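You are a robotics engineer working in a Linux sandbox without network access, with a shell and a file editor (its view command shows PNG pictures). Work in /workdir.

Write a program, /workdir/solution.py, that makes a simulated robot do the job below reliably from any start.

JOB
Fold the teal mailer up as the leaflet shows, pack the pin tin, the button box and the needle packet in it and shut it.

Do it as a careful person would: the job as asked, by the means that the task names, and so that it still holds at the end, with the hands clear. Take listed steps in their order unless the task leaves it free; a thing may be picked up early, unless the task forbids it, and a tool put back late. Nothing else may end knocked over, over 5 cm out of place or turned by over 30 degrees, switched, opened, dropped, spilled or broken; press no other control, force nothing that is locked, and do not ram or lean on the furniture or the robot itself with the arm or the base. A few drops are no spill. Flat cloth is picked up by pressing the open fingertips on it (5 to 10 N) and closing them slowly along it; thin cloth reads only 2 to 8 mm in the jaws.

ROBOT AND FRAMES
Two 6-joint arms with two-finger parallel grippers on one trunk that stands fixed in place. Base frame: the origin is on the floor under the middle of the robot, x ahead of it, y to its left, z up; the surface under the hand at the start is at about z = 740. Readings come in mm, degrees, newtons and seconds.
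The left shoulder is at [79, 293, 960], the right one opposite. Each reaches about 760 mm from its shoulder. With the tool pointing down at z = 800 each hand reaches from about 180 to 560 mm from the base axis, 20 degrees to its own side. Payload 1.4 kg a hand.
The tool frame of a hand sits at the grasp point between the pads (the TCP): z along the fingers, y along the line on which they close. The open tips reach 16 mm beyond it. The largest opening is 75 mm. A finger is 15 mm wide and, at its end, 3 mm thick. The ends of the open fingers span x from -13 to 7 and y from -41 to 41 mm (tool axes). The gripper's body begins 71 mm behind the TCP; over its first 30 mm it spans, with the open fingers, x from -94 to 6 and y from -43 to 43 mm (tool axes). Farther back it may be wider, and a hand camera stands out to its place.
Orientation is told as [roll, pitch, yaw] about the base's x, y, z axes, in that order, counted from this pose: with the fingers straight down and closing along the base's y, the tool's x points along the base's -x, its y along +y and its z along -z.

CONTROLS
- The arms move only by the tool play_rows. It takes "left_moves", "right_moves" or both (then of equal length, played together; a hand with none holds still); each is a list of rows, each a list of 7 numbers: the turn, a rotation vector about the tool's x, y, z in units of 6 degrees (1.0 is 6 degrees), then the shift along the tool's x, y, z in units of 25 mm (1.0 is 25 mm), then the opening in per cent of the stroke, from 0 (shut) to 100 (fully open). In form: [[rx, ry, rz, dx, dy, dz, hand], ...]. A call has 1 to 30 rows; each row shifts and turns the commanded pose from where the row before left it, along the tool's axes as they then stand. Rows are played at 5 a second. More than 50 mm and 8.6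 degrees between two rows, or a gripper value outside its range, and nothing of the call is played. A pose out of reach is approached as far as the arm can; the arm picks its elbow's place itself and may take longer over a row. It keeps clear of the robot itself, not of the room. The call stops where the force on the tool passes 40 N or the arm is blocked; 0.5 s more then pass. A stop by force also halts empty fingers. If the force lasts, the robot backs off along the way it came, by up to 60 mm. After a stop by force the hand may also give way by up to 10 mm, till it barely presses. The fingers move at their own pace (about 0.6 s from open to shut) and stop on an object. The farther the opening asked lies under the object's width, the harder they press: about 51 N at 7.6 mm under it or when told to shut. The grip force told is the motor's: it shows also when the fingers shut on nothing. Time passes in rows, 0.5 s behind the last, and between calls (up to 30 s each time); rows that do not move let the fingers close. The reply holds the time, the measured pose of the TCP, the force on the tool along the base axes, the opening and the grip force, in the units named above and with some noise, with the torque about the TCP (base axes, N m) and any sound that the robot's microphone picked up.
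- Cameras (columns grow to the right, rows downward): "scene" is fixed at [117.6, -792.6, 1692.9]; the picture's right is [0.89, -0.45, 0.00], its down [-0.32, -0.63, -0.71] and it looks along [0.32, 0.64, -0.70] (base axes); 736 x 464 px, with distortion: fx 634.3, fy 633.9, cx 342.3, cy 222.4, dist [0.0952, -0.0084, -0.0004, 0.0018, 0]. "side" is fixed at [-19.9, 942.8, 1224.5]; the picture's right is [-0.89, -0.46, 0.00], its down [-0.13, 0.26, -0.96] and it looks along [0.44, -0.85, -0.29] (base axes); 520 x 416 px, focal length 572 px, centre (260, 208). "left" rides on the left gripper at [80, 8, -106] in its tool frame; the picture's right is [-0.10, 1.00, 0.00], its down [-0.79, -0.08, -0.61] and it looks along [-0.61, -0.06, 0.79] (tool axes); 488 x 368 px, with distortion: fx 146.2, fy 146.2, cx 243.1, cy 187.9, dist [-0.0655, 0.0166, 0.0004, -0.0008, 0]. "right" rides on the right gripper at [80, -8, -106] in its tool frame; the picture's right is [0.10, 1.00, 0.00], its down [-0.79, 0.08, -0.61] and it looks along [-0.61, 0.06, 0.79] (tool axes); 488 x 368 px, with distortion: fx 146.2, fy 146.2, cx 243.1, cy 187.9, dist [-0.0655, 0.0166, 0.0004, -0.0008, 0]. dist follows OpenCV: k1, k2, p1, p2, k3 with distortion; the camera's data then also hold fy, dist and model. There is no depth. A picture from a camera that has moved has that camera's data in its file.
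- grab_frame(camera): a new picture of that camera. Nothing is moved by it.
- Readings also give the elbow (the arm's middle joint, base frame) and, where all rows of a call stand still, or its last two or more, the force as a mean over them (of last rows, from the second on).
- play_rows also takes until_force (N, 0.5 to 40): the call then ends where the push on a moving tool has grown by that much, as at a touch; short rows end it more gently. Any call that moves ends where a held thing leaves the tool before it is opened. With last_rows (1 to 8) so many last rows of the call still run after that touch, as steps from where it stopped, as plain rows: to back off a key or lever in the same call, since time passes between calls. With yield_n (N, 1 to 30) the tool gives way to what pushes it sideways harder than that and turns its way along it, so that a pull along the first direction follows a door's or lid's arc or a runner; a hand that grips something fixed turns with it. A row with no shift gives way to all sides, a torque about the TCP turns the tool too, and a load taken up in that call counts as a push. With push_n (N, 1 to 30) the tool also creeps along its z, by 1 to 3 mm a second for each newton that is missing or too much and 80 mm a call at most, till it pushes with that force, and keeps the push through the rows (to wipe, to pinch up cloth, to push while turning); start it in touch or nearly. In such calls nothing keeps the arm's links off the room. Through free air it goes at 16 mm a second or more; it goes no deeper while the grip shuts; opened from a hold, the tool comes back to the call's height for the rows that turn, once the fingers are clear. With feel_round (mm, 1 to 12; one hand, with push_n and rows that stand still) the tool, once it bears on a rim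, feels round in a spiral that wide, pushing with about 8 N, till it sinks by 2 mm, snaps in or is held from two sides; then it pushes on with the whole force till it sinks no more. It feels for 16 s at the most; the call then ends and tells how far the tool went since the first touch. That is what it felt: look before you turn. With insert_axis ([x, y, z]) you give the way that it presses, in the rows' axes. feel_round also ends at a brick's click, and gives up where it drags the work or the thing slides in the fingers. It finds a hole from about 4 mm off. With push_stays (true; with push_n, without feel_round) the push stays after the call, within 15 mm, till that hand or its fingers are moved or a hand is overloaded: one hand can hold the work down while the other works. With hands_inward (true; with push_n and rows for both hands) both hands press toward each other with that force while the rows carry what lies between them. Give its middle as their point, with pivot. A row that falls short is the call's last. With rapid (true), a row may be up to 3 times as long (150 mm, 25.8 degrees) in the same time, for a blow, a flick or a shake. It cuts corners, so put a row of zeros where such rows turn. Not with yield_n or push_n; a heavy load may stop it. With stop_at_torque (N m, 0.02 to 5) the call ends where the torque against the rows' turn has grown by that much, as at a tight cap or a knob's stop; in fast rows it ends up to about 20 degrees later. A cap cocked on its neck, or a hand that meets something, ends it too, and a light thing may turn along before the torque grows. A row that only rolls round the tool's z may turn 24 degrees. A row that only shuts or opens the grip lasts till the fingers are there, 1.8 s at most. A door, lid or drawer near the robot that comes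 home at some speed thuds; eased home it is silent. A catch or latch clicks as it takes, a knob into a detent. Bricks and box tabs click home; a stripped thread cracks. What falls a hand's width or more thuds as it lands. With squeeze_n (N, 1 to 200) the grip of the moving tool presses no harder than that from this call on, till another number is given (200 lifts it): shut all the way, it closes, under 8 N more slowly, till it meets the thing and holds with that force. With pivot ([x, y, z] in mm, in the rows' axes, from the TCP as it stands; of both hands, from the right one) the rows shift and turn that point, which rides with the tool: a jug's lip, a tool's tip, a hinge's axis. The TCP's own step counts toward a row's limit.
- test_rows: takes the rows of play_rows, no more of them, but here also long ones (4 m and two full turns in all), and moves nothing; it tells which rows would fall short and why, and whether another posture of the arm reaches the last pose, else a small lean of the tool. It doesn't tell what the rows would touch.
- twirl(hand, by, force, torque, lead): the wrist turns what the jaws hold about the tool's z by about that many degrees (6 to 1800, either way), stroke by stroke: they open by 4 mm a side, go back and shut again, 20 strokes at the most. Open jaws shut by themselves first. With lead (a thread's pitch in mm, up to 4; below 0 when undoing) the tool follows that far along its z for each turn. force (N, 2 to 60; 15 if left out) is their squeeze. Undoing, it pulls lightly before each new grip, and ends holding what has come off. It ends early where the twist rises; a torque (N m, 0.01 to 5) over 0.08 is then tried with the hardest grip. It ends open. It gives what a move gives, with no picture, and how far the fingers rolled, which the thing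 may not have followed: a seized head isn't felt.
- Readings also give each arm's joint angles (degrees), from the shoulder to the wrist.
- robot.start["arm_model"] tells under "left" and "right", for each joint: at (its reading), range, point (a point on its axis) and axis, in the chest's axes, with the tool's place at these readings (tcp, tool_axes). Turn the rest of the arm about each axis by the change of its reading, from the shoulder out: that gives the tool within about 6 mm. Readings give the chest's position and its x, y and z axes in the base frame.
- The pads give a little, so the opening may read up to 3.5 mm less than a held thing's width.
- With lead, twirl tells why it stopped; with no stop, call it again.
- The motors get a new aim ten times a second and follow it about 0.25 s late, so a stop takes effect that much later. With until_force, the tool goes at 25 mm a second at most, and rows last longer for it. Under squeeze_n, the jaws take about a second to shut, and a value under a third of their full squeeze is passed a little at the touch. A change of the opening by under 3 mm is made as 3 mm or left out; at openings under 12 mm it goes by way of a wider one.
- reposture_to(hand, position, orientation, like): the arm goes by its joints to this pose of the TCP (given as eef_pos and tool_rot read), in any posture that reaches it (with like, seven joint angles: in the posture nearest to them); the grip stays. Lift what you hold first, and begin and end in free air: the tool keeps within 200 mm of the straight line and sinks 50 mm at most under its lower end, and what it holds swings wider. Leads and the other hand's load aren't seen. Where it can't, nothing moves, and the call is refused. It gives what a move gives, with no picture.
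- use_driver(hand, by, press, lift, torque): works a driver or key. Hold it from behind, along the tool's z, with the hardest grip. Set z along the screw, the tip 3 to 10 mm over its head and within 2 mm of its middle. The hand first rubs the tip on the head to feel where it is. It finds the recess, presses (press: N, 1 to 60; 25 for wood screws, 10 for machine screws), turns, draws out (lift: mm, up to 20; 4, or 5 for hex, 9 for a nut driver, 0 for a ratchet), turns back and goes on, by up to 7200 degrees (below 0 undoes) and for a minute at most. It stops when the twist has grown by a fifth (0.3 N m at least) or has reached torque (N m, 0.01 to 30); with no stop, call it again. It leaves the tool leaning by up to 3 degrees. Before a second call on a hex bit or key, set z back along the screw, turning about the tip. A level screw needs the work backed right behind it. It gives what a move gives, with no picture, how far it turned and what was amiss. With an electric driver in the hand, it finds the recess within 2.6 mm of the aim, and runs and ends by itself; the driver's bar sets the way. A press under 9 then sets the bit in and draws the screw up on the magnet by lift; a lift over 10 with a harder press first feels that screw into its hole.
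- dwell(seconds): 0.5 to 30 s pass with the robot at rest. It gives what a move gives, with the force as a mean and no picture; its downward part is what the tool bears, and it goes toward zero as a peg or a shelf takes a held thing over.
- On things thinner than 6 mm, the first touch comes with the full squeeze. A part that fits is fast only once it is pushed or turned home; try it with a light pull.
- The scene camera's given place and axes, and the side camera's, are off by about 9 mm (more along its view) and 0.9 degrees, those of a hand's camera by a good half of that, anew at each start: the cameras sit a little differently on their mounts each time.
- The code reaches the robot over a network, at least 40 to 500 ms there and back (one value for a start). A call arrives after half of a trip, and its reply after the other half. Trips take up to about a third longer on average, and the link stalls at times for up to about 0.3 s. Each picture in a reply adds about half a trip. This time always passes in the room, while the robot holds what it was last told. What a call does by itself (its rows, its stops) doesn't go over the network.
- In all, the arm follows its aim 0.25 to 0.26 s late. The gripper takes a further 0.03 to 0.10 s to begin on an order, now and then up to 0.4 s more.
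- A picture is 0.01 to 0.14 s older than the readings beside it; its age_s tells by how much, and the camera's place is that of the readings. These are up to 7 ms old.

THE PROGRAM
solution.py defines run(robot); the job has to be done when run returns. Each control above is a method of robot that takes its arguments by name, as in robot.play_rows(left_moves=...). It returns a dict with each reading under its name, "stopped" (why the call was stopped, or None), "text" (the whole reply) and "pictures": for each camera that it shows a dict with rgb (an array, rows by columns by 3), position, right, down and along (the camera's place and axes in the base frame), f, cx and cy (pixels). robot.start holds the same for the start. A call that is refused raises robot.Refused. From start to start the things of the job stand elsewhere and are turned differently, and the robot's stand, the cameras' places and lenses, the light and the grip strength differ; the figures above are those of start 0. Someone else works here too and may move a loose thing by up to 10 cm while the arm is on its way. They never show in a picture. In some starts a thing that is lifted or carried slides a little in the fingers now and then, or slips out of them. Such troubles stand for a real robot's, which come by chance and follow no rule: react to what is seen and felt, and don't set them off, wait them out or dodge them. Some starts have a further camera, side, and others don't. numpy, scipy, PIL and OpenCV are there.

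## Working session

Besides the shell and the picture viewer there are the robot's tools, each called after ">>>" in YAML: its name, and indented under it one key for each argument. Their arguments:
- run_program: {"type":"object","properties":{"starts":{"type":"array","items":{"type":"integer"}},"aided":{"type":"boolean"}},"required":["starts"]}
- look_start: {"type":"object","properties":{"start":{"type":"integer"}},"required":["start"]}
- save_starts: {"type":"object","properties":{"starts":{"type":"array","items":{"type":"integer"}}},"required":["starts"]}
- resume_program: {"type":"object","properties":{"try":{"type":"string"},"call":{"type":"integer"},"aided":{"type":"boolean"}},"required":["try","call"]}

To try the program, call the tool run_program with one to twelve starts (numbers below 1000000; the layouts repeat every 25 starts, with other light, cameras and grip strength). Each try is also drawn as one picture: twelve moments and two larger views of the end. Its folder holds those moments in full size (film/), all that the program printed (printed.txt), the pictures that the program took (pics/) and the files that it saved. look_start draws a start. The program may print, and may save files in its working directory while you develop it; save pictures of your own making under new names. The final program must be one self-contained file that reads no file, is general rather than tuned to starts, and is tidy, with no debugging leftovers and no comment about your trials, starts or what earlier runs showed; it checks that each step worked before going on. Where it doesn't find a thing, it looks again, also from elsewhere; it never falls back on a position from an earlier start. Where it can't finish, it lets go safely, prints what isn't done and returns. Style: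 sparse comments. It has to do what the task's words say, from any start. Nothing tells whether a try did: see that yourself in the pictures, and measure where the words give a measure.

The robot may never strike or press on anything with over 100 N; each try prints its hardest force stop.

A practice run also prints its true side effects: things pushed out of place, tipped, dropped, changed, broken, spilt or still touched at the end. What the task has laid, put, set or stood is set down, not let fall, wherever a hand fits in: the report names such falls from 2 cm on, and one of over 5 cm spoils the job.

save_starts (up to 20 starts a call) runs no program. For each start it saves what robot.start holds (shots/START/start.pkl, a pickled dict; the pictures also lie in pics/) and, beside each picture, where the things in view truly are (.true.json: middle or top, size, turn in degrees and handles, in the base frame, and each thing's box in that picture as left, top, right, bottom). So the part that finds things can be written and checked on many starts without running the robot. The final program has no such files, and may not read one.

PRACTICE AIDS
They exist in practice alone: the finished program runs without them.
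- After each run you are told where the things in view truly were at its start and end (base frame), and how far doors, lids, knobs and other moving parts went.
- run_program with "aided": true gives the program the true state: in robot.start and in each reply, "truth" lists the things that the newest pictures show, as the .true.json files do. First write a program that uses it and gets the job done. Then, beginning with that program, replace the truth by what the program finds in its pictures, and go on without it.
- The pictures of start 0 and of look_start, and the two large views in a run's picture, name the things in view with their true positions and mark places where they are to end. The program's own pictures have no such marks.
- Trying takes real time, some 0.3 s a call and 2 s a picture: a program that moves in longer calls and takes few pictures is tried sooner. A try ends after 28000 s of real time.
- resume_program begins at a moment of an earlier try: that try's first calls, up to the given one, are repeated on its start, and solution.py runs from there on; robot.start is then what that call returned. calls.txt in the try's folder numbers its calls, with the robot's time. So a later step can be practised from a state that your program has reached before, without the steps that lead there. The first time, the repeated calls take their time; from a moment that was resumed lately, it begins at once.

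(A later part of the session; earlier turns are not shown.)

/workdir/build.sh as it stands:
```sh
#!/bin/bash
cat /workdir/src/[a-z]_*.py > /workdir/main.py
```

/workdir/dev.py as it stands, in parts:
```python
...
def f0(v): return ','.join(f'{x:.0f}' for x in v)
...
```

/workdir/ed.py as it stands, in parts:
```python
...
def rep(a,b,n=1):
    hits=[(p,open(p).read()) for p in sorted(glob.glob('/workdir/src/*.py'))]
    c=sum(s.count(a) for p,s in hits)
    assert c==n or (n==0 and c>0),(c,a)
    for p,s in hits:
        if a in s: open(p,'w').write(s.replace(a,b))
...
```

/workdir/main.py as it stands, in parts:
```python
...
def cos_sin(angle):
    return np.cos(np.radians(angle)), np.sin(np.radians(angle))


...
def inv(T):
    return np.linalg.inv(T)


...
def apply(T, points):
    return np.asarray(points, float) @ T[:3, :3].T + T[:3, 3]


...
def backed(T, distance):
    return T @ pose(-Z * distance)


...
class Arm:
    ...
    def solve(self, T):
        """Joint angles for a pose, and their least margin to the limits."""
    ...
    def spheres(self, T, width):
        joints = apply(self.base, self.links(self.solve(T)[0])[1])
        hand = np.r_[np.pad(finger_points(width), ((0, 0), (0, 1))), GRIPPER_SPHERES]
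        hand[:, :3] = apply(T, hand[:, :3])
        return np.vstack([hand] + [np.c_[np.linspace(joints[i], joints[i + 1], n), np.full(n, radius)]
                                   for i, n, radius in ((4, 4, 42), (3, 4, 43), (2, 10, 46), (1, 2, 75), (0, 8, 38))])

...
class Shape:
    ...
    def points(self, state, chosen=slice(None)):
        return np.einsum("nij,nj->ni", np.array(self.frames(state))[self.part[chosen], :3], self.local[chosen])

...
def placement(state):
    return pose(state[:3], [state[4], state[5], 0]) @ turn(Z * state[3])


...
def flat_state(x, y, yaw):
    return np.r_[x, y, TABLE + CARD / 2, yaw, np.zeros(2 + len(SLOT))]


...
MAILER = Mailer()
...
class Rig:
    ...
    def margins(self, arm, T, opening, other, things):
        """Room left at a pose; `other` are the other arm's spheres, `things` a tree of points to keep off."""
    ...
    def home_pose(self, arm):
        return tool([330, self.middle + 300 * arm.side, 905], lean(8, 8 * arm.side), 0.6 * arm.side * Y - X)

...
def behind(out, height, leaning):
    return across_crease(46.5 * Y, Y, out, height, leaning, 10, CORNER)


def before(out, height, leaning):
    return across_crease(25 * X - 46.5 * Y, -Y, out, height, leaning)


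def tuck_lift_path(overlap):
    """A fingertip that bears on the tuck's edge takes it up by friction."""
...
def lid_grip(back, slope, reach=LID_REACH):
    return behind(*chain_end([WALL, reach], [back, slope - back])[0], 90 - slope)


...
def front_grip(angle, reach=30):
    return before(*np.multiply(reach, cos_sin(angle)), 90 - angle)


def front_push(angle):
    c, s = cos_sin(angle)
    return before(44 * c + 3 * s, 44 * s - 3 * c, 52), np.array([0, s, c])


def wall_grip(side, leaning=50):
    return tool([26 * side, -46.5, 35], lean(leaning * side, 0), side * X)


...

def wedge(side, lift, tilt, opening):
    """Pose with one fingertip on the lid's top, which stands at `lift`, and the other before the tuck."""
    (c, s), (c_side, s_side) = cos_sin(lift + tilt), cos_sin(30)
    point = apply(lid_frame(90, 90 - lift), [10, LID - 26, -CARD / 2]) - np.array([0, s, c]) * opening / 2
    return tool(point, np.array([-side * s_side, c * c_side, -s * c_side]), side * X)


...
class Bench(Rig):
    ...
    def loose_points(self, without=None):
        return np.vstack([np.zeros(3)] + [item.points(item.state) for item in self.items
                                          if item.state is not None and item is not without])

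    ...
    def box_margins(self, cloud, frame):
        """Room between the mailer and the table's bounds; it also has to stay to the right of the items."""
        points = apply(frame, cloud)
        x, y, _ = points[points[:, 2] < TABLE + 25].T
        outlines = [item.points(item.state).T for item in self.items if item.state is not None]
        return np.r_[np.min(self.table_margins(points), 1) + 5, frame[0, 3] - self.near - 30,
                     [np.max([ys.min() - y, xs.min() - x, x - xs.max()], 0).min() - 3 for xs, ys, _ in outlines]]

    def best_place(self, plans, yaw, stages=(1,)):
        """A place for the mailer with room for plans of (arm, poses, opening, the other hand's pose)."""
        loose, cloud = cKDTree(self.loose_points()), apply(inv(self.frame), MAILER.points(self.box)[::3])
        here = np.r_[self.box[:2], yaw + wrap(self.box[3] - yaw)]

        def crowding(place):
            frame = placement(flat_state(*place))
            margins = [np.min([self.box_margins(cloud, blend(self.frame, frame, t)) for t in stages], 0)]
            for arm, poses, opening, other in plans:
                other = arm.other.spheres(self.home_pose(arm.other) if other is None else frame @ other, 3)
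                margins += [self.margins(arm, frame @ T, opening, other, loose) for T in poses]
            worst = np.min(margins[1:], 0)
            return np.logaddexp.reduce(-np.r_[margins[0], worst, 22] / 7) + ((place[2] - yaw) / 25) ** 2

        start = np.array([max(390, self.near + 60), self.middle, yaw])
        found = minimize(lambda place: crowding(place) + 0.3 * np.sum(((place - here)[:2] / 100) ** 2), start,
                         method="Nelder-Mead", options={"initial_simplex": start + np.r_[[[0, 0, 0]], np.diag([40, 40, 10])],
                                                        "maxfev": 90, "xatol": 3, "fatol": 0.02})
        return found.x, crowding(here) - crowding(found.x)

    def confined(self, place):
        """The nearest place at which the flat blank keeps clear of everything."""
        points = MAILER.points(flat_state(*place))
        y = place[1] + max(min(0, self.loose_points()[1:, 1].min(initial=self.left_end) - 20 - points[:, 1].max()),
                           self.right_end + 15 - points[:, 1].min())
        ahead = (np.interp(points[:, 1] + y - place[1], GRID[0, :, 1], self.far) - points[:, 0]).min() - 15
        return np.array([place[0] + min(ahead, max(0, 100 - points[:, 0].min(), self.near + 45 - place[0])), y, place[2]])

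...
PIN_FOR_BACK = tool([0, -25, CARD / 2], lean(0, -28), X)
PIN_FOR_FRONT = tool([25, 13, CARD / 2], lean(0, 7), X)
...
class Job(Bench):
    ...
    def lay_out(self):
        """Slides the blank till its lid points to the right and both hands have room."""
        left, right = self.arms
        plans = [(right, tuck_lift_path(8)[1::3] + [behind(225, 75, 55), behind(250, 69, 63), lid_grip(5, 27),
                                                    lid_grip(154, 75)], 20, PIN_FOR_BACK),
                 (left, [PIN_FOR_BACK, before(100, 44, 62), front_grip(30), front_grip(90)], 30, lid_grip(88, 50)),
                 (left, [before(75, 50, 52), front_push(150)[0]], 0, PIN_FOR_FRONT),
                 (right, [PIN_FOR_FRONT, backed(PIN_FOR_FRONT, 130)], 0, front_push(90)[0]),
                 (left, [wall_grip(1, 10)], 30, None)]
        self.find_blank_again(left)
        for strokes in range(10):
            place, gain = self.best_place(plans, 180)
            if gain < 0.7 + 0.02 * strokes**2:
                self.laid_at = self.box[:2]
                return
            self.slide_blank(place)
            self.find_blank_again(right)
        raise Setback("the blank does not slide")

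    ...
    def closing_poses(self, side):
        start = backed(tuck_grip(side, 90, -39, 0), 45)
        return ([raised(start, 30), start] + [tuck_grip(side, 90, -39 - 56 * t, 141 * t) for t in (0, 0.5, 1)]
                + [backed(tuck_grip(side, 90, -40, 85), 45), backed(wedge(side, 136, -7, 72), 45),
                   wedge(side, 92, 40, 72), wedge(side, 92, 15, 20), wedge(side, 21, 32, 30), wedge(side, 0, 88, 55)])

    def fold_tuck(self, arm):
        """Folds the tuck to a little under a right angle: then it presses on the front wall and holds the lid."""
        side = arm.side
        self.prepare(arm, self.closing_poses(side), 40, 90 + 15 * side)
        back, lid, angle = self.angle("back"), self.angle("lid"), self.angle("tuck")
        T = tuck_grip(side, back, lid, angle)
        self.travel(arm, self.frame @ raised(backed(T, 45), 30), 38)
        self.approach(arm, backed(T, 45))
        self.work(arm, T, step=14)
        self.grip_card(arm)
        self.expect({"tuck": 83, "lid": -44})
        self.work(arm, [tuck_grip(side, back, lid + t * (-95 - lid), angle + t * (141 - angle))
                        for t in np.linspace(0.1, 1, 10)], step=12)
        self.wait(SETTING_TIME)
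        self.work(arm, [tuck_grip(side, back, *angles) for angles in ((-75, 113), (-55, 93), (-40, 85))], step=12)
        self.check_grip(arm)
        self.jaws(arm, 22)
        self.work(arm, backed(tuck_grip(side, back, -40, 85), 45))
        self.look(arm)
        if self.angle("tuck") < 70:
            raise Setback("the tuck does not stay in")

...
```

```bash
cd /workdir && head -60 runs/079_start45/log.txt | cut -c1-220; echo; head -30 runs/078_start45/log.txt | cut -c1-220; cat dryrun.py; cat ed.py; cat dr sol
```

```text
[0] find the mailer t=0 call=0 F1
  survey | 470,-203,188 err 0.0,-0.4,-0.3 | table | 250,886,130,-572 | 489,72,40 err 1.1,-0.6,-0 z748 tilt0 | 402,-18,-13 err -0.5,-3.0,0 z748 tilt0 | 608,-19,-41 err 1.4,-1.1,-1 z748 tilt0
[1] put the pin tin aside t=79 call=31 F4
  pick pin 488,75,39 err -0.1,-0.1,0 z748 tilt0 w 33.2
[2] put the button box aside t=110 call=42 F4
  pick but 406,-16,-13 err 3.8,-0.9,0 z748 tilt0 w 32.5
[3] put the needle packet aside t=128 call=53 F7
  pick nee 612,-19,-41 err 2.7,-3.3,0 z748 tilt0 w 24.6
[4] lay the blank out t=148 call=64 F4
  blank 470,-203,188 err -0.0,-0.4,-0.3
  blank 434,-116,178 err -0.9,-2.4,-0.0
  blank 461,-72,175 err 1.4,1.4,0.1
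  blank 460,-71,172 err 1.8,0.7,-0.0
  blank 459,-69,171 err 0.7,1.6,0.5
  blank 461,-72,171 err 2.0,-0.2,-0.2
  blank 460,-66,171 err 1.3,2.6,0.5
  blank 460,-70,172 err 2.2,0.4,0.2
  blank 460,-68,172 err 1.8,1.7,-0.3
  blank 458,-73,171 err 2.3,-1.1,-0.2
  blank 457,-70,171 err 1.5,-0.2,0.1
!! Could not lay the blank out: the blank does not slide.
  blank 457,-71,171 err 1.4,-1.2,0.1
  blank 455,-73,171 err -1.0,-2.6,-0.4
  blank 459,-62,175 err 1.4,1.5,0.7
  blank 456,-70,173 err -0.4,-3.2,0.2
  blank 458,-66,173 err 0.8,0.3,-0.3
  blank 460,-67,172 err 1.7,0.9,-0.1
  blank 459,-72,171 err 1.2,-0.7,0.2
  blank 459,-72,171 err 0.6,-3.3,0.1
  blank 458,-67,171 err 0.7,0.9,0.0
  blank 461,-73,170 err 0.7,1.9,0.7
  blank 460,-73,170 err 0.4,2.2,0.8
!! Could not lay the blank out: the blank does not slide.
  blank 461,-75,169 err 1.1,0.4,0.5
  blank 460,-76,169 err 1.2,-3.2,-0.5
  blank 457,-61,174 err 1.1,-0.0,-0.4
[5] fold the back wall t=916 call=443 F19
  look l #42 458,-59,174 err 1.8,2.4,-0.4 mv 3
  look r #43 456,-64,174 err 0.1,-1.7,-0.4 mv 5
  look r #44 454,-64,173 err -1.6,-1.7,-0.5 mv 2 back 8/8 lid 10/9
  push lag -0.8
  look l #45 456,-68,174 err 1.0,-1.0,-0.3 mv 5 back 89/88 lid -38/-38 bear- -28/-37
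[6] fold the front wall t=1016 call=480 F22
   STOP 489 ['left hand out of reach, approached as far as the arm can: row 1 (row 1: joint 4 at its end (1 is at the shoulder); short by 4.0 mm and 5.0 degrees)'] qL 38,80,16,83,89,28 qR -6,18,104,42,50,12
!! Could not fold the front wall: a pose is out of reach.
   STOP 491 ['left hand out of reach, approached as far as the arm can: row 3 (row 3: joint 4 at its end (1 is at the shoulder); short by 9.0 mm and 0.0 degrees)'] qL 37,76,20,84,89,27 qR -6,18,104,42,50,11
  look l #46 455,-93,176 err 1.8,-0.5,-0.3 mv 25 front 44/46 bear- -29/-37
  push lag 0.7
  look l #47 454,-95,176 err 1.1,-1.3,-0.2 mv 2 front 100/85 bear- -34/-37
[7] fold the right front ear t=1105 call=514 F28
  carry l 442,-175,84
  look r #48 447,-178,84 err 2.8,-1.9,0.0 mv 5 front 90/90
  push lag -0.1
  look r #49 446,-176,84 err 1.6,0.4,-0.0 mv 3 front 88/90 fear- 94/93
[8] fold the right back ear t=1164 call=535 F12
  push lag -0.8
  look r #50 445,-177,84 err 0.9,-1.2,0.1 mv 2 back 78/78 bear- 92/89
[9] fold the left back ear t=1200 call=546 F11
  look r #51 446,-175,84 err 2.3,-0.1,-0.4 mv 3
  carry r 431,-172,79

[0] find the mailer t=0 call=0 F1
  survey | 470,-203,188 err -0.0,-0.4,-0.3 | table | 250,886,130,-572 | 489,72,39 err 0.9,-0.8,-1 z748 tilt0 | 402,-18,-13 err -0.5,-3.0,0 z748 tilt0 | 608,-19,-40 err 0.9,-1.3,-0 z748 tilt0
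[1] put the pin tin aside t=78 call=31 F4
[2] put the button box aside t=78 call=31 F0
  pick but 404,-15,-13 err 2.0,-0.2,0 z748 tilt0 w 32.5
[3] put the needle packet aside t=105 call=42 F3
  pick nee 611,-18,-40 err 2.3,-1.9,1 z748 tilt0 w 24.5
[4] lay the blank out t=126 call=53 F2
  blank 470,-203,188 err -0.1,-0.3,-0.2
  blank 459,-113,181 err 1.9,-0.6,-0.6
  blank 434,-94,176 err 0.7,-0.3,0.4
  blank 428,-88,175 err 1.6,0.9,-0.4
  blank 422,-86,181 err 2.3,-1.7,-0.1
  blank 420,-81,181 err 2.2,-1.3,-0.3
  blank 415,-79,181 err 0.5,1.5,0.1
[5] fold the back wall t=317 call=155 F19
  look l #23 413,-81,181 err -0.9,-1.0,-0.3 mv 3
  look r #24 415,-80,181 err 1.2,-0.2,-0.2 mv 2
  look r #25 413,-81,181 err 0.2,-1.2,-0.3 mv 2 back 10/8 lid 8/11
  push lag -1.3
  look l #26 412,-84,181 err -0.1,-0.9,-0.4 mv 3 back 92/93 lid -40/-45 bear+ -28/-37 bear- -31/-37
[6] fold the front wall t=411 call=192 F23
  look l #27 413,-89,181 err 2.5,2.6,0.2 mv 6 front 45/46 lid -46
  push lag 1.0
  look l #28 415,-92,181 err 3.9,0.1,0.1 mv 3 front 80/83 fear+ -10/-1
[7] fold the right front ear t=488 call=223 F28
  carry l 392,-159,84
  look r #29 393,-157,83 err -1.1,0.0,0.1 mv 2 fear+ -10/-1 fear- -10/-1
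  push lag 0.0
  look r #30 395,-156,83 err 1.8,0.7,-0.1 mv 2 front 86/87 fear+ -10/-1 fear- 91/89
import sys,os,time,traceback; sys.path.insert(0,'/workdir'); os.chdir('/workdir/tmp')
from fake import *
from dev import *
import main
LAY={20:(250,130),24:(150,230),0:(300,230),1:(200,230),3:(350,180),5:(200,180),8:(350,330),14:(300,280),19:(250,180),21:(150,230)}
NAMES='far reel plat hous table other things joint'.split()
class Dry(Dev):
    def survey(s):
        for a in s.arms: s.travel(a,s.home_pose(a),75)
        s.box=s.truth.copy(); s.box[6:]=0; s.near,s.left_end=LAY[s.n]; s.far=np.full(GRID.shape[1],s.near+(330. if s.n==8 else 400.)); s.right_end=s.left_end-725+24
        if s.n==8: s.far[GRID[0,:,1]>200]=760
        s.middle=min(s.left_end-300,0)
        for it in s.items:
            t=[v for k,v in s.titems.items() if it.name in k][0]; it.state=np.array([t[0],t[1],748,t[3],0,0.]); it.true=it.state.copy()
    def look(s,arm,like=None):
        if s.seen_by is arm: return
        h=[a.hold for a in s.arms]; Job.look(s,arm,like); s.looks+=1; s.left.hold,s.right.hold=h
    def measure(s,views): return creased(s.box,s.expected|({'back':74} if any(k[0]=='back ear' and v>60 for k,v in s.expected.items()) else {}))
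    def picture(s,arm): return None
    def sight_blank(s,v): return True
    def find_blank_again(s,arm):
        Job.find_blank_again(s,arm); print('    blank at',f0(s.box[[0,1,3]]))
    def check_grip(s,arm): pass
    def check_hold(s,*a): pass
    def press_side(s,arm): s.clicks+=1; super().press_side(arm)
    def locate(s,item): Job.locate(s,item)
    def carry(s,arm,place): print('    carry',arm.name,f0(s.box[[0,1,3]]),'->',f0(place)); super().carry(arm,place)
    def travel(s,arm,goal,opening=None):
        s.free=True; super().travel(arm,goal,opening); s.free=False
    def look_inside(s,item):
        st=np.r_[np.add(item.place,(9,0)),9.5,0,0,0]; print('    room',np.round([s.clearance(s.left,[s.frame@packing_pose(item,*st[:2],y)],item.width+8,s.things()) for y in(0,10,25)])); return True,st
    def register(s,v): return s.frame
    def lay_in(s,item,grip): s.cur=item; Job.lay_in(s,item,grip)
main.find_item=lambda item,views,t,h=0:item.state.copy()
def go(n):
    R=Fake(n); g=Dry(R); g.n=n; g.index=0; g.looks=0; g.free=False; low={}; cache={}; where={}
    def watch(hs):
        for h in hs:
            a=g.arms[h=='right']; o=a.other
            key=(None if g.box is None else g.box.tobytes(),str(g.expected),str([i.state for i in g.items]))
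            if cache.get('k')!=key: cache.update(k=key,t=g.things(),l=cKDTree(g.loose_points()))
            m=g.margins(a,R.T[h],R.w[h],o.spheres(R.T[o.name],R.w[o.name]),cache['t'] if g.free else cache['l'])
            for k,v in zip(NAMES,m):
                k=h[0]+('~' if g.free else ':')+k
                if v<low.get(k,99):
                    low[k]=v
                    if v<0: where[k]=[f.name+str(f.lineno) for f in traceback.extract_stack() if f.filename.endswith('main.py') and f.name not in('play','move','work','jaws','move_both','approach')][-2:]+[f0(a.solve(R.T[h])[0])]
    R.watch=watch; print('== start',n)
    for name,step,*args in g.steps():
        if name.startswith('lay the'): print('    items at',[f0(i.state[[0,1,3]]) for i in g.items])
        low.clear(); t0=R.t; c0=time.time(); l0=g.looks
        try: step(*args)
        except Exception: print(name,traceback.format_exc()); return
        print(f'{name[:28]:28s} {R.t-t0:4.0f}s cpu{time.time()-c0:3.0f} looks{g.looks-l0}',' '.join(f'{k}={v:.0f}'+(str(where[k]).replace("'",'') if v<0 and k[2:]!='table' else '') for k,v in low.items() if v<10))
    print('total',R.t)
for n in map(int,sys.argv[1:]): go(n)
import glob
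def rep(a,b,n=1):
    hits=[(p,open(p).read()) for p in sorted(glob.glob('/workdir/src/*.py'))]
    c=sum(s.count(a) for p,s in hits)
    assert c==n or (n==0 and c>0),(c,a)
    for p,s in hits:
        if a in s: open(p,'w').write(s.replace(a,b))
def func(name,new,cls_indent='    '):
    import re
    pat=re.compile(r'^'+cls_indent+r'def '+name+r'\(.*?(?=\n\n+'+r'(?:'+cls_indent+r'(?:def |@)|\S)|\n*\Z)',re.S|re.M)
    hits=[(p,open(p).read()) for p in sorted(glob.glob('/workdir/src/*.py'))]
    hits=[(p,s) for p,s in hits if pat.search(s)]
    assert len(hits)==1 and len(pat.findall(hits[0][1]))==1,(name,len(hits))
    p,s=hits[0]; open(p,'w').write(pat.sub(lambda m:new.strip('\n'),s))
#!/bin/bash
cd /workdir; ./build.sh; python3 dryrun.py "$@" 2>&1 | grep -E "==|(far|reel|plat|hous|other|joint|~things)=-|Error|Trace|File|total|Setback" | cut -c1-260 | sed 's/  */ /g'
#!/bin/bash
printf "import sys; sys.path.insert(0,'/workdir')\nfrom dev import *\ndef run(robot): dev_run(robot,$1)\n" > /workdir/solution.py; /workdir/build.sh
```

```bash
cd /workdir && cat > tmp/lay1.py <<'EOF'
import sys,os; sys.path.insert(0,'/workdir'); os.chdir('/workdir/tmp')
from dev import *
import glob
def load(name,k,cls=Dev):
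    d=pickle.load(open(glob.glob(f'/workdir/runs/{name}*')[0]+f'/state{k:02d}.pkl','rb'))
    g=cls.__new__(cls); g.__dict__.update(d); return g
if __name__=='__main__':
    g=load('079_start45',5)
    print([f0(i.state[[0,1,3]]) for i in g.items], g.near,g.left_end,g.right_end, np.unique(g.far))
    left,right=g.arms
    plans = [(right, tuck_lift_path(8)[1::3] + [behind(225, 75, 55), behind(250, 69, 63), lid_grip(5, 27),
                                                    lid_grip(154, 75)], 20, PIN_FOR_BACK),
                 (left, [PIN_FOR_BACK, before(100, 44, 62), front_grip(30), front_grip(90)], 30, lid_grip(88, 50)),
                 (left, [before(75, 50, 52), front_push(150)[0]], 0, PIN_FOR_FRONT),
                 (right, [PIN_FOR_FRONT, backed(PIN_FOR_FRONT, 130)], 0, front_push(90)[0]),
                 (left, [wall_grip(1, 10)], 30, None)]
    for b in (g.box,flat_state(460,-70,171),flat_state(470,-203,188)):
        g.box=b
        p,gain=g.best_place(plans,180); print(b[[0,1,3]],p,gain,g.confined(p))
        loose, cloud = cKDTree(g.loose_points()), apply(inv(g.frame), MAILER.points(g.box)[::3])
        for place in (p,b[[0,1,3]],(400,-120,180),(420,-100,180)):
            frame = placement(flat_state(*place)); print(' ',place,g.box_margins(cloud,frame))
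            for arm, poses, opening, other in plans:
                other = arm.other.spheres(g.home_pose(arm.other) if other is None else frame @ other, 3)
                print('    ',arm.name,np.min([g.margins(arm, frame @ T, opening, other, loose) for T in poses],0))
EOF
python3 tmp/lay1.py; grep -h "blank\|^\[5\]" runs/07[89]_start*/log.txt | awk '/^\[4\]/{n=0} /  blank/{n++; l=$2} /^\[5\]/{print n-1, l}' | tr '\n' ';'
```

```text
['505,88,180', '325,88,-90', '580,88,0'] 250.0 130.0 -572.0 [670. 674. 678. 682. 686. 690. 694. 698. 702. 710. 714. 718. 722. 726. 734. 742. 746. 750. 754. 758. 762. 778. 782. 790. 798. 882. 886. 890. 950.]
[457.1 -61.  173.6] [453.  -50.4 172. ] 0.5514968233143155 [453.  -68.9 172. ]
  [453.  -50.4 172. ] [ 38.1 283.5  75.9 173.   20.1  10.5  29.1]
     right [183.7   2.8  49.1 156.5  19.8  25.5   inf  73.3]
     left [141.  493.4  53.9 240.4  12.9  87.1   2.2  36.2]
     left [163.8 531.9  53.9 240.4  38.7  11.4  35.1 108.7]
     right [183.8 245.8  49.1 255.   22.5  43.5   inf  80.3]
     left [203.9 497.   53.9 292.8  55.1 327.   67.8 107.3]
  [457.1 -61.  173.6] [ 34.4 273.3  80.3 177.1  25.9  18.4  37.2]
     right [170.4   0.8  49.1 168.9  19.8  25.5   inf  58.7]
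     left [136.5 483.   53.9 240.7  12.9  87.1   1.3  -3.1]
     left [162.3 520.9  53.9 242.9  38.7  11.4  41.  109.7]
     right [178.9 245.4  49.1 250.8  22.5  43.5   inf  78.9]
     left [197.9 485.7  53.9 304.4  55.1 316.6  75.9  99.5]
  (400, -120, 180) [ 90.  217.   47.  120.   86.5  77.5  90.5]
     right [197.4 -10.4  49.1 143.8  19.8  25.5   inf -20.3]
     left [203.  420.5  53.8 194.3  12.9  84.3  18.6  39.1]
     left [226.7 460.   53.9 209.4  38.7  11.4  55.8 125.7]
     right [226.7 243.8  49.1 169.1  22.5  43.5   inf 100.1]
     left [260.1 419.1  53.8 325.8  55.1 240.5   inf  94.5]
  (420, -100, 180) [ 70.  237.   47.  140.   66.5  57.5  70.5]
     right [177.4  -8.1  49.1 160.9  19.8  25.5   inf -11. ]
     left [183.  442.4  53.8 200.3  12.9  86.5   7.   38.3]
     left [206.7 480.   53.9 212.8  38.7  11.4  55.3 120.9]
     right [207.3 244.4  49.1 196.   22.5  43.5   inf  92.9]
     left [244.1 441.   53.8 319.3  55.1 264.3 109.1  97.1]
[460. -70. 171.] [461.  -44.4 170.7] 6.929138957000203 [461.  -70.3 170.7]
  [461.  -44.4 170.7] [ 29.8 289.4  83.7 181.   11.9  13.9  23.9]
     right [181.9   5.4  49.1 157.9  19.8  25.5   inf  75. ]
     left [129.8 499.6  53.9 252.1  12.9  87.1   1.5  20.5]
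     left [153.7 538.3  53.9 250.3  38.7  11.4  32.1 108.3]
     right [176.  245.9  49.1 266.   22.5  43.5   inf  76.6]
     left [194.1 504.1  53.9 293.2  55.1 336.2  58.4 105.6]
  [460. -70. 171.] [ 30.9 263.8  82.7 180.   33.   25.9  46.5]
     right [177.4   1.2  49.1 160.3  19.8  25.5   inf  67.5]
     left [128.9 477.5  50.6 256.1  12.9  87.1   0.9 -53.7]
     left [152.4 512.6  53.9 257.1  38.7  11.4  39.8 109. ]
     right [176.9 245.   49.1 249.8  22.5  43.5   inf  81.1]
     left [191.5 476.8  53.9 310.9  55.1 309.2  81.5  87.3]
  (400, -120, 180) [ 90.  217.   47.  120.   86.5  77.5  90.5]
     right [197.4 -10.4  49.1 143.8  19.8  25.5   inf -20.3]
     left [203.  420.5  53.8 194.3  12.9  84.3  18.6  39.1]
     left [226.7 460.   53.9 209.4  38.7  11.4  55.8 125.7]
     right [226.7 243.8  49.1 169.1  22.5  43.5   inf 100.1]
     left [260.1 419.1  53.8 325.8  55.1 240.5   inf  94.5]
  (420, -100, 180) [ 70.  237.   47.  140.   66.5  57.5  70.5]
     right [177.4  -8.1  49.1 160.9  19.8  25.5   inf -11. ]
     left [183.  442.4  53.8 200.3  12.9  86.5   7.   38.3]
     left [206.7 480.   53.9 212.8  38.7  11.4  55.3 120.9]
     right [207.3 244.4  49.1 196.   22.5  43.5   inf  92.9]
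     left [244.1 441.   53.8 319.3  55.1 264.3 109.1  97.1]
[ 470. -203.  188.] [433.2 -78.2 171. ] 65.19287233179764 [433.2 -78.2 171. ]
  [433.2 -78.2 171. ] [ 57.7 255.6  55.9 153.2  43.5  25.4  57.1]
     right [204.4  -2.3  49.1 135.1  19.8  25.5   inf  61.6]
     left [156.9 462.6  53.9 234.1  12.9  87.1   5.7  27.3]
     left [175.7 504.4  53.9 236.5  38.7  11.4  49.1 109.7]
     right [202.8 245.1  49.1 223.6  22.5  43.5   inf  92.9]
     left [218.3 466.8  53.8 299.5  55.1 293.2  99.9 103.8]
  [ 470. -203.  188.] [ 12.2 130.7  92.8 190.  160.  155.7 164. ]
     right [ 111.3  -18.8   36.8  218.1   19.8   25.5    inf -462.3]
     left [ 142.4  368.2   22.7  245.6   12.9   87.1   39.9 -301.5]
     left [166.8 372.5  53.9 279.   38.7  11.4  74.5 116.8]
     right [144.  232.4  49.1 211.3  22.5  43.5   inf  70.5]
     left [ 191.8  365.6   51.7  402.    55.1  208.5    inf -229. ]
  (400, -120, 180) [ 90.  217.   47.  120.   86.5  77.5  90.5]
     right [197.4 -10.4  49.1 143.8  19.8  25.5   inf -20.3]
     left [203.  420.5  53.8 194.3  12.9  84.3  18.6  39.1]
     left [226.7 460.   53.9 209.4  38.7  11.4  55.8 125.7]
     right [226.7 243.8  49.1 169.1  22.5  43.5   inf 100.1]
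     left [260.1 419.1  53.8 325.8  55.1 240.5   inf  94.5]
  (420, -100, 180) [ 70.  237.   47.  140.   66.5  57.5  70.5]
     right [177.4  -8.1  49.1 160.9  19.8  25.5   inf -11. ]
     left [183.  442.4  53.8 200.3  12.9  86.5   7.   38.3]
     left [206.7 480.   53.9 212.8  38.7  11.4  55.3 120.9]
     right [207.3 244.4  49.1 196.   22.5  43.5   inf  92.9]
     left [244.1 441.   53.8 319.3  55.1 264.3 109.1  97.1]
5 447,-5,175;3 461,-67,174;6 415,-79,181;1 453,-85,172;2 442,-4,174;3 343,3,182;2 417,-7,169;2 448,-63,165;24 457,-61,174;3 342,13,177;2 446,-22,181;4 410,19,181;2 354,27,181;2 438,-8,179;8 330,28,176;3 373,-1,177;
```

```bash
cd /workdir && python3 - <<'EOF'
from ed import *
rep("def best_place(self, plans, yaw, stages=(1,)):","def best_place(self, plans, yaw, stages=(1,), allowed=np.asarray):")
rep("""        found = minimize(lambda place: crowding(place) + 0.3 * np.sum(((place - here)[:2] / 100) ** 2), start,
                         method="Nelder-Mead", options={"initial_simplex": start + np.r_[[[0, 0, 0]], np.diag([40, 40, 10])],
                                                        "maxfev": 90, "xatol": 3, "fatol": 0.02})
        return found.x, crowding(here) - crowding(found.x)""",
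"""        simplex = start + np.r_[[[0, 0, 0]], np.diag([40, 40, 10])]
        found = minimize(cost, start, method="Nelder-Mead",
                         options={"initial_simplex": simplex, "maxfev": 90, "xatol": 3, "fatol": 0.02})
        return allowed(found.x), crowding(here) - crowding(allowed(found.x))""")
rep("""        start = np.array([max(390, self.near + 60), self.middle, yaw])
""","""        def cost(place):
            return crowding(allowed(place)) + 0.3 * np.sum(((place - here)[:2] / 100) ** 2)

        start = np.array([max(390, self.near + 60), self.middle, yaw])
""")
rep("place, gain = self.best_place(plans, 180)","place, gain = self.best_place(plans, 180, allowed=self.confined)")
rep("self.closing_poses(side), 40, 90 + 15 * side)","self.closing_poses(side), 40, 90 + 22 * side)",2)
EOF
./build.sh; sed -i 's/p,gain=g.best_place(plans,180)/p,gain=g.best_place(plans,180,allowed=g.confined)/; s/for place in (p,b\[\[0,1,3\]\],(400,-120,180),(420,-100,180))/for place in (p,)/; s/flat_state(470,-203,188))/flat_state(470,-203,188),flat_state(434,-116,178))/' tmp/lay1.py; python3 tmp/lay1.py; (./dr 20 0 3 5 8 > tmp/d1.txt &  ./dr 1 14 19 21 24 > tmp/d2.txt; wait); cat tmp/d1.txt tmp/d2.txt
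```

```text
['505,88,180', '325,88,-90', '580,88,0'] 250.0 130.0 -572.0 [670. 674. 678. 682. 686. 690. 694. 698. 702. 710. 714. 718. 722. 726. 734. 742. 746. 750. 754. 758. 762. 778. 782. 790. 798. 882. 886. 890. 950.]
[457.1 -61.  173.6] [437.1 -71.8 169.4] 0.3619954315732381 [437.1 -71.8 169.4]
  [437.1 -71.8 169.4] [ 53.6 261.9  59.7 157.1  37.2  19.7  52.3]
     right [207.5  -0.5  49.1 130.5  19.8  25.5   inf  72.4]
     left [149.7 468.8  53.9 241.8  12.9  87.1   1.6  26.3]
     left [170.  511.2  53.9 242.2  38.7  11.4  46.6 108.8]
     right [200.1 245.3  49.1 231.7  22.5  43.5   inf  91.9]
     left [212.4 474.   53.8 295.9  55.1 301.4  91.5 105.1]
[460. -70. 171.] [437.1 -71.8 169.4] 6.765676674579379 [437.1 -71.8 169.4]
  [437.1 -71.8 169.4] [ 53.6 261.9  59.7 157.1  37.2  19.7  52.3]
     right [207.5  -0.5  49.1 130.5  19.8  25.5   inf  72.4]
     left [149.7 468.8  53.9 241.8  12.9  87.1   1.6  26.3]
     left [170.  511.2  53.9 242.2  38.7  11.4  46.6 108.8]
     right [200.1 245.3  49.1 231.7  22.5  43.5   inf  91.9]
     left [212.4 474.   53.8 295.9  55.1 301.4  91.5 105.1]
[ 470. -203.  188.] [435.1 -79.5 172.2] 65.18132491218202 [435.1 -79.5 172.2]
  [435.1 -79.5 172.2] [ 56.  254.5  58.  155.1  44.9  28.4  57.1]
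     right [196.7  -2.8  49.1 143.5  19.8  25.5   inf  53. ]
     left [156.7 461.8  53.9 231.4  12.9  87.1   5.7  22.3]
     left [177.8 502.7  53.9 234.9  38.7  11.4  49.5 110.4]
     right [198.6 245.   49.1 223.4  22.5  43.5   inf  91.4]
     left [218.1 465.3  53.8 302.9  55.1 291.9 100.9 102. ]
[ 434. -116.  178.] [433.3 -78.2 170.7] 8.405702680707082 [433.3 -78.2 170.7]
  [433.3 -78.2 170.7] [ 57.5 255.6  56.  153.3  43.5  25.   57.3]
     right [205.5  -2.2  49.1 133.9  19.8  25.5   inf  63. ]
     left [156.5 462.5  53.9 235.2  12.9  87.1   5.8  26.1]
     left [174.7 504.5  53.9 237.4  38.7  11.4  48.9 109.6]
     right [202.8 245.1  49.1 223.9  22.5  43.5   inf  93. ]
     left [217.8 466.9  53.8 299.4  55.1 293.4  99.6 103.7]
== start 20
shut the lid 45s cpu 5 looks1 r:joint=-6[shut1854, let_go1339, 1,53,61,89,44,-120] r~joint=-0[go_home829, travel821, -1,51,63,88,47,-116]
total 1074.8000000000604
== start 0
shut the lid 47s cpu 3 looks1 r:joint=-7[shut1854, let_go1339, 9,62,44,90,42,-110] r~joint=-3[go_home829, travel821, 8,59,47,89,44,-107]
total 1124.2000000000667
== start 3
fold the left back ear 68s cpu 4 looks3 l:joint=-0[fold_ear1614, push1371, 32,84,24,66,58,107]
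shut the lid 46s cpu 4 looks1 l~other=10 l:other=3 r:joint=-71[shut1854, let_go1339, 6,77,14,110,44,-117] r~joint=-58[go_home829, travel821, 4,73,20,107,46,-113]
total 1132.2000000000671
== start 5
shut the lid 45s cpu 6 looks1 r:joint=-20[shut1854, let_go1339, 5,62,43,95,43,-116] r~joint=-16[go_home829, travel821, 4,60,47,93,46,-113]
total 1138.4000000000674
== start 8
shut the lid 43s cpu 4 looks1 r:joint=-70[shut1854, let_go1339, 18,77,14,95,40,-97] r~joint=-14[go_home829, travel821, 17,73,19,93,43,-92]
total 1045.000000000056
== start 1
shut the lid 46s cpu 2 looks1 r:joint=-7[shut1854, let_go1339, 9,61,45,90,42,-111] r~joint=-3[go_home829, travel821, 8,59,48,89,44,-107]
total 1085.8000000000616
== start 14
shut the lid 45s cpu 5 looks1 r:joint=-62[shut1854, let_go1339, 14,77,14,100,41,-104] r~joint=-29[go_home829, travel821, 13,73,19,98,43,-99]
total 1084.0000000000614
== start 19
shut the lid 49s cpu 5 looks1 l~other=7 r:joint=-15[shut1854, let_go1339, 2,58,52,93,44,-119] r~joint=-10[go_home829, travel821, 1,55,55,91,47,-115]
total 1102.000000000064
== start 21
total 1131.0000000000655
== start 24
fold the back wall 86s cpu 6 looks4 r~plat=-1[take_lid1507, travel821, -24,33,129,34,28,-24] r~reel=6 l:table=-8 r:plat=2 r:reel=9
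total 1106.2000000000626
```

```bash
cd /workdir && python3 - <<'EOF'
from ed import *
rep("self.closing_poses(side), 40, 90 + 22 * side)","self.closing_poses(side), 40, 90 + 15 * side)",2)
rep("def wedge(side, lift, tilt, opening):","def wedge(side, lift, tilt, opening, leaning=30):")
rep("cos_sin(lift + tilt), cos_sin(30)","cos_sin(lift + tilt), cos_sin(leaning)")
EOF
./build.sh; cat > tmp/shm2.py <<'EOF'
import sys; sys.path.insert(0,'/workdir/tmp')
from lay1 import *
for run in ('079_start63','079_start52'):
    g=load(run,20); print(run,g.box[[0,1,3]])
    a=g.left
    for yaw in (115,105,99,92,85):
      for dx in (0,40):
        F=placement(flat_state(g.box[0]+dx,g.box[1],yaw))
        print(yaw,dx,[ [round(a.solve(F@wedge(1,*p,l))[1]) for p in ((92,15,20),(45,42,72),(21,32,30),(21,58,55),(0,88,55))] for l in (22,30,36,42,48)])
EOF
python3 tmp/shm2.py; sed -n '/^\[20\]/,$p' runs/079_start63/log.txt | cut -c1-250;  sed -n '/^\[20\]/,$p' runs/079_start52/log.txt | cut -c1-250
```

```text
079_start63 [391.8 -38.7 105.2]
115 0 [[55, 45, 18, 42, 52], [69, 58, 37, 56, 66], [62, 69, 40, 62, 70], [54, 67, 38, 60, 66], [48, 61, 37, 57, 60]]
115 40 [[53, 38, -25, 32, 43], [67, 53, 20, 48, 57], [68, 63, 37, 58, 66], [61, 65, 38, 58, 66], [54, 62, 36, 55, 62]]
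105 0 [[59, 40, -20, 34, 48], [66, 53, 17, 48, 60], [59, 62, 31, 58, 65], [52, 61, 36, 54, 61], [46, 57, 33, 50, 57]]
105 40 [[57, 32, -57, 18, 36], [69, 46, -28, 37, 50], [66, 56, 5, 48, 58], [59, 59, 28, 53, 59], [53, 55, 32, 49, 55]]
99 0 [[60, 37, -38, 29, 44], [64, 49, -11, 42, 56], [57, 58, 17, 51, 62], [51, 57, 31, 51, 57], [46, 53, 31, 47, 53]]
99 40 [[58, 27, -76, 5, 31], [69, 41, -49, 29, 45], [65, 51, -28, 40, 53], [59, 56, 3, 49, 56], [54, 51, 27, 46, 51]]
92 0 [[61, 32, -62, 22, 40], [63, 43, -34, 35, 51], [57, 51, -16, 43, 59], [52, 54, 12, 49, 54], [47, 49, 26, 44, 49]]
92 40 [[59, 20, -99, -18, 24], [69, 35, -73, 16, 38], [65, 43, -54, 29, 46], [60, 52, -35, 39, 53], [55, 47, -15, 43, 48]]
85 0 [[62, 28, -83, 14, 35], [62, 37, -60, 26, 45], [57, 44, -42, 34, 51], [53, 51, -24, 42, 51], [49, 45, 2, 42, 46]]
85 40 [[59, 11, -119, -30, 15], [65, 27, -98, -12, 30], [64, 35, -81, 14, 37], [62, 42, -63, 26, 44], [56, 44, -46, 34, 45]]
079_start52 [389.1 -40.2 105.3]
115 0 [[55, 45, 18, 42, 52], [69, 59, 38, 57, 66], [62, 69, 41, 63, 71], [55, 68, 40, 61, 67], [48, 61, 38, 58, 60]]
115 40 [[53, 38, -26, 31, 43], [67, 53, 19, 48, 57], [69, 64, 37, 58, 66], [61, 67, 39, 59, 67], [55, 64, 37, 57, 64]]
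105 0 [[59, 40, -21, 34, 48], [66, 53, 17, 48, 60], [59, 63, 32, 58, 66], [52, 62, 37, 55, 62], [46, 58, 34, 52, 58]]
105 40 [[57, 32, -58, 17, 35], [69, 46, -29, 37, 49], [66, 56, 4, 48, 58], [59, 60, 28, 54, 61], [53, 56, 33, 50, 56]]
99 0 [[60, 37, -39, 29, 44], [64, 49, -12, 42, 56], [58, 58, 17, 52, 63], [52, 58, 32, 53, 59], [46, 54, 32, 48, 54]]
99 40 [[58, 26, -77, 1, 30], [69, 41, -50, 28, 44], [65, 51, -29, 40, 53], [59, 57, 2, 49, 57], [54, 52, 27, 47, 53]]
92 0 [[62, 32, -63, 22, 40], [63, 44, -35, 35, 51], [57, 52, -17, 44, 59], [52, 55, 13, 50, 55], [47, 50, 27, 45, 50]]
92 40 [[59, 19, -100, -20, 23], [69, 35, -74, 15, 37], [65, 44, -55, 29, 46], [60, 52, -36, 39, 53], [55, 49, -15, 44, 49]]
85 0 [[62, 28, -84, 13, 35], [63, 38, -62, 26, 45], [58, 45, -43, 34, 52], [53, 52, -25, 42, 52], [49, 46, 1, 43, 47]]
85 40 [[59, 8, -120, -32, 13], [64, 26, -99, -13, 29], [63, 35, -82, 13, 37], [62, 43, -63, 25, 44], [58, 46, -46, 34, 46]]
[20] shut the lid t=1272 call=511 F12
  FAULT shut
  look l #65 401,-32,99 err 1.1,-1.6,0.1 mv 12 lid 27/24 tuck 86/84
!! Could not shut the lid: test.
  look l #66 400,-29,99 err 0.4,0.9,-0.5 mv 3
   STOP 538 ['left hand out of reach, approached as far as the arm can: row 11 (row 11: joint 4 at its end (1 is at the shoulder); short by 3.0 mm and 2.0 degrees)'] qL 29,76,26,87,45,-47 qR -12,22,94,76,84,-42
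!! Could not shut the lid: a pose is out of reach.
   STOP 540 ['left hand out of reach, approached as far as the arm can: row 2 (row 2: joint 4 at its end (1 is at the shoulder); short by 11.0 mm and 0.0 degrees)'] qL 28,76,25,88,45,-49 qR -12,22,94,76,84,-42
  look l #67 412,9,100 err 1.6,-0.1,0.2 mv 40 lid 30/28 tuck 84/84
  look l #68 418,13,94 err 2.4,1.7,-0.3 mv 8 lid 41/40 tuck 78/78
!! Could not shut the lid: the lid does not stay shut.
  look l #69 418,12,94 err 1.9,1.1,-0.4 mv 1
   STOP 570 ['left hand out of reach, approached as far as the arm can: row 7 (row 7: joint 4 at its end (1 is at the shoulder); short by 4.0 mm and 2.0 degrees)'] qL 25,71,33,87,50,-58 qR -12,22,94,76,84,-42
!! Could not shut the lid: a pose is out of reach.
   STOP 572 ['left hand out of reach, approached as far as the arm can: row 1 (row 1: joint 4 at its end (1 is at the shoulder); short by 9.0 mm and 0.0 degrees)'] qL 24,71,33,88,48,-58 qR -12,22,94,76,84,-42
cut at 1434.1 575
[20] shut the lid t=1338 call=497 F13
  FAULT shut
  look l #65 401,-35,100 err 0.5,-3.0,0.4 mv 13 lid 27/24 tuck 82/82
!! Could not shut the lid: test.
  look l #66 401,-33,100 err 0.7,-1.3,-0.0 mv 2
   STOP 523 ['left hand out of reach, approached as far as the arm can: row 12 (row 12: joint 4 at its end (1 is at the shoulder); short by 3.0 mm and 2.0 degrees)'] qL 29,78,20,90,44,-46 qR -12,20,96,75,86,-42
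!! Could not shut the lid: a pose is out of reach.
   STOP 525 ['left hand out of reach, approached as far as the arm can: row 2 (row 2: joint 4 at its end (1 is at the shoulder); short by 11.0 mm and 0.0 degrees)'] qL 27,77,21,89,44,-48 qR -12,20,96,75,86,-42
  look l #67 409,19,105 err 0.2,-0.9,0.4 mv 53 lid 26/25 tuck 80/82
  look l #68 404,20,107 err 2.2,3.0,-0.4 mv 5 lid 50/49 tuck 68/62
!! Could not shut the lid: the lid does not stay shut.
  look l #69 402,17,106 err 0.0,0.3,-0.7 mv 3
  look l #70 393,16,109 err 3.3,2.9,-0.1 mv 9 lid 52/51 tuck 63/58
!! Could not shut the lid: the lid does not stay shut.
cut at 1524.6 563
```

```bash
cd /workdir && awk '$1>=497 && $1<=565' runs/079_start52/trace.txt | cut -c1-200
```

```text
498 travel:821 l 33,95,179 d1,-1,-1 F0,-1,-0 w72.0 r -23,-47,30 d11,-4,9 F-2,-1,12 w2.6
499 shut:1844 l 32,98,149 d-1,2,-1 F0,0,1 w72.0
500 shut:1845 l 10,67,120 d0,-2,-1 F2,0,1 w72.0
501 shut:1847 l 10,26,142 d-0,2,-2 F3,2,0 w72.2 lid=-8
502 shut:1849 l 6,29,127 d-4,-6,4 F2,0,2 w31.8 lid=7 tuck=120
503 let_go:1334 r -21,-49,34 d2,-1,-1 F-1,-2,-1 w2.6
504 let_go:1335 l 6,30,127 d-4,-4,3 F1,0,0 w34.8 r -21,-48,34 d3,-1,-1 F-1,-1,-0 w29.6 lid=5
505 let_go:1336 r -93,-47,115 d1,1,-0 F1,0,-1 w29.6
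506 travel:821 r -303,144,164 d-1,0,0 F-1,-3,0 w29.6
507 shut:1852 l 8,-23,75 d-2,-0,3 F1,2,3 w28.0 r -302,144,163 d1,-0,-1 F-1,-1,-1 w29.6 lid=66 tuck=125
508 shut:1853 l 32,-10,162 d-3,2,2 F-2,-0,0 w72.0 lid=24 tuck=82 box5,-13,-5,0
509 shut:1853
510 travel:821 l 48,-21,215 d-1,-1,3 F-1,-0,-0 w72.0
512 withdraw:1869 l 46,-4,215 d-1,1,0 F0,-1,-1 w74.8 r -316,130,163 d1,0,-1 F-1,-1,0 w29.6
513 travel:821 l 273,27,164 d-0,6,0 F-0,-1,-0 w74.8
514 withdraw:1869 l 274,22,162 d0,0,-1 F1,1,0 w74.8 r -315,130,163 d1,-0,-0 F-0,-2,1 w43.6
515 travel:821 r -316,130,163 d1,-0,-0 F1,1,-0 w43.6
516 travel:821 l -76,11,165 d-6,-0,-8 F-2,-1,0 w74.8 r -317,130,164 d-1,0,1 F0,1,0 w43.6
518 travel:821 l 34,6,196 d2,-0,2 F-1,-2,0 w72.0 r -320,128,165 d-1,0,1 F-0,-0,0 w43.6
519 shut:1844 l 31,5,165 d-1,-2,1 F0,1,2 w72.0
520 shut:1845 l 8,-5,128 d-2,0,0 F2,1,-0 w72.0
521 shut:1847 l 9,-15,126 d-1,-2,1 F2,2,-0 w72.0 lid=26
522 shut:1849 l 10,-0,115 d-0,-6,2 F2,1,-0 w30.2 lid=37 tuck=98 box4,9,0,0
523 shut:1852 l 13,-15,83 d3,9,12 F1,1,5 w26.8 lid=58 tuck=101
524 withdraw:1869 l 11,-24,80 d-2,-10,-4 F1,2,1 w40.6 lid=63 tuck=92
525 withdraw:1872 l 18,-29,86 d-16,7,-24 F1,2,1 w40.4 lid=58 box9,7,0,1
526 travel:821 l 273,20,162 d2,-4,-2 F0,-2,1 w40.4 lid=25 tuck=82 box51,-17,5,0
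527 withdraw:1869 l 272,23,164 d0,-1,0 F1,1,-1 w40.4 r -320,129,165 d0,0,0 F-0,0,-1 w57.6
528 travel:821
529 travel:821 l -32,26,205 d4,2,-3 F1,1,0 w40.4 r -319,126,164 d-0,-2,0 F0,1,1 w57.6
531 travel:821 l 35,3,188 d2,-1,-6 F-1,-1,1 w72.4 r -355,177,164 d-0,-2,0 F-1,1,1 w57.6
532 shut:1844 l 33,4,160 d1,-1,-4 F0,-0,1 w72.4
533 shut:1845 l 10,-7,123 d-0,-1,-3 F1,-1,0 w72.4
534 shut:1847 l 11,-16,121 d1,-2,-3 F1,1,1 w72.4 lid=27
535 shut:1849 l 10,0,112 d-0,-5,-0 F-1,-2,2 w31.0 lid=40 tuck=97 wtop-=91 box-0,12,4,0
536 shut:1852 l 13,-24,75 d3,-1,4 F2,1,3 w27.6 lid=70 tuck=90
537 shut:1853 l 11,-35,75 d1,4,1 F-0,0,1 w55.2 tuck=81
538 shut:1854 l 10,-40,59 d-0,5,4 F4,2,11 w55.2 lid=85 tuck=53
539 shut:1856 l 12,-39,56 d-14,-3,14 F3,-0,22 w55.2 tuck=38
540 shut:1857 l 11,-44,128 d1,1,2 F1,1,-1 w55.2 lid=49 tuck=62 box-0,8,2,0
541 shut:1858
542 travel:821 l 72,-91,153 d1,-3,2 F-0,-0,1 w55.2
544 withdraw:1869 l 70,-98,153 d2,-1,-0 F1,3,-1 w69.0 r -353,180,163 d-0,-2,-0 F-0,0,-0 w57.6
545 travel:821 l 223,14,162 d1,3,-1 F-0,-3,1 w69.0
546 withdraw:1869 l 224,13,163 d1,1,-1 F1,1,-1 w69.0 r -354,178,164 d-1,-2,0 F0,1,-1 w71.6
547 travel:821 r -354,183,163 d-1,0,-1 F-2,-2,1 w71.6
548 travel:821 l 24,49,125 d5,4,-9 F1,0,0 w69.0 r -351,183,165 d1,0,1 F-0,-2,0 w71.6
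550 travel:821 l 35,-35,166 d2,1,-1 F2,1,-1 w72.0 r -350,178,165 d1,0,1 F-1,-2,-1 w71.6
551 shut:1844 l 33,-35,137 d1,1,-1 F-1,-0,1 w72.0
552 shut:1845 l 10,-31,95 d0,0,-4 F0,-1,0 w72.0
553 shut:1847 l 10,-40,90 d-0,-3,-3 F0,2,1 w72.0 lid=53
554 shut:1849 l 11,-18,90 d1,-4,-2 F1,2,-0 w29.2 lid=61 tuck=82 box-0,15,4,0
555 shut:1852 l 12,-24,72 d2,-0,0 F1,2,1 w26.4 lid=74
556 shut:1853 l 10,-37,75 d-0,3,1 F-1,-1,1 w55.6 tuck=78
557 shut:1854 l 10,-41,60 d-0,4,4 F4,2,10 w55.6 lid=86 tuck=51 wwin-=91
558 shut:1856 l 11,-39,56 d-15,-3,14 F3,-1,23 w55.6 tuck=33
559 shut:1857 l 8,-45,129 d-2,-0,4 F2,2,-0 w55.4 lid=51 tuck=58 box-1,13,3,0
560 shut:1858
561 travel:821 l -5,-72,152 d1,14,-3 F0,1,1 w55.4
562 travel:821 l -5,-89,157 d1,-3,2 F1,2,-0 w55.4
```

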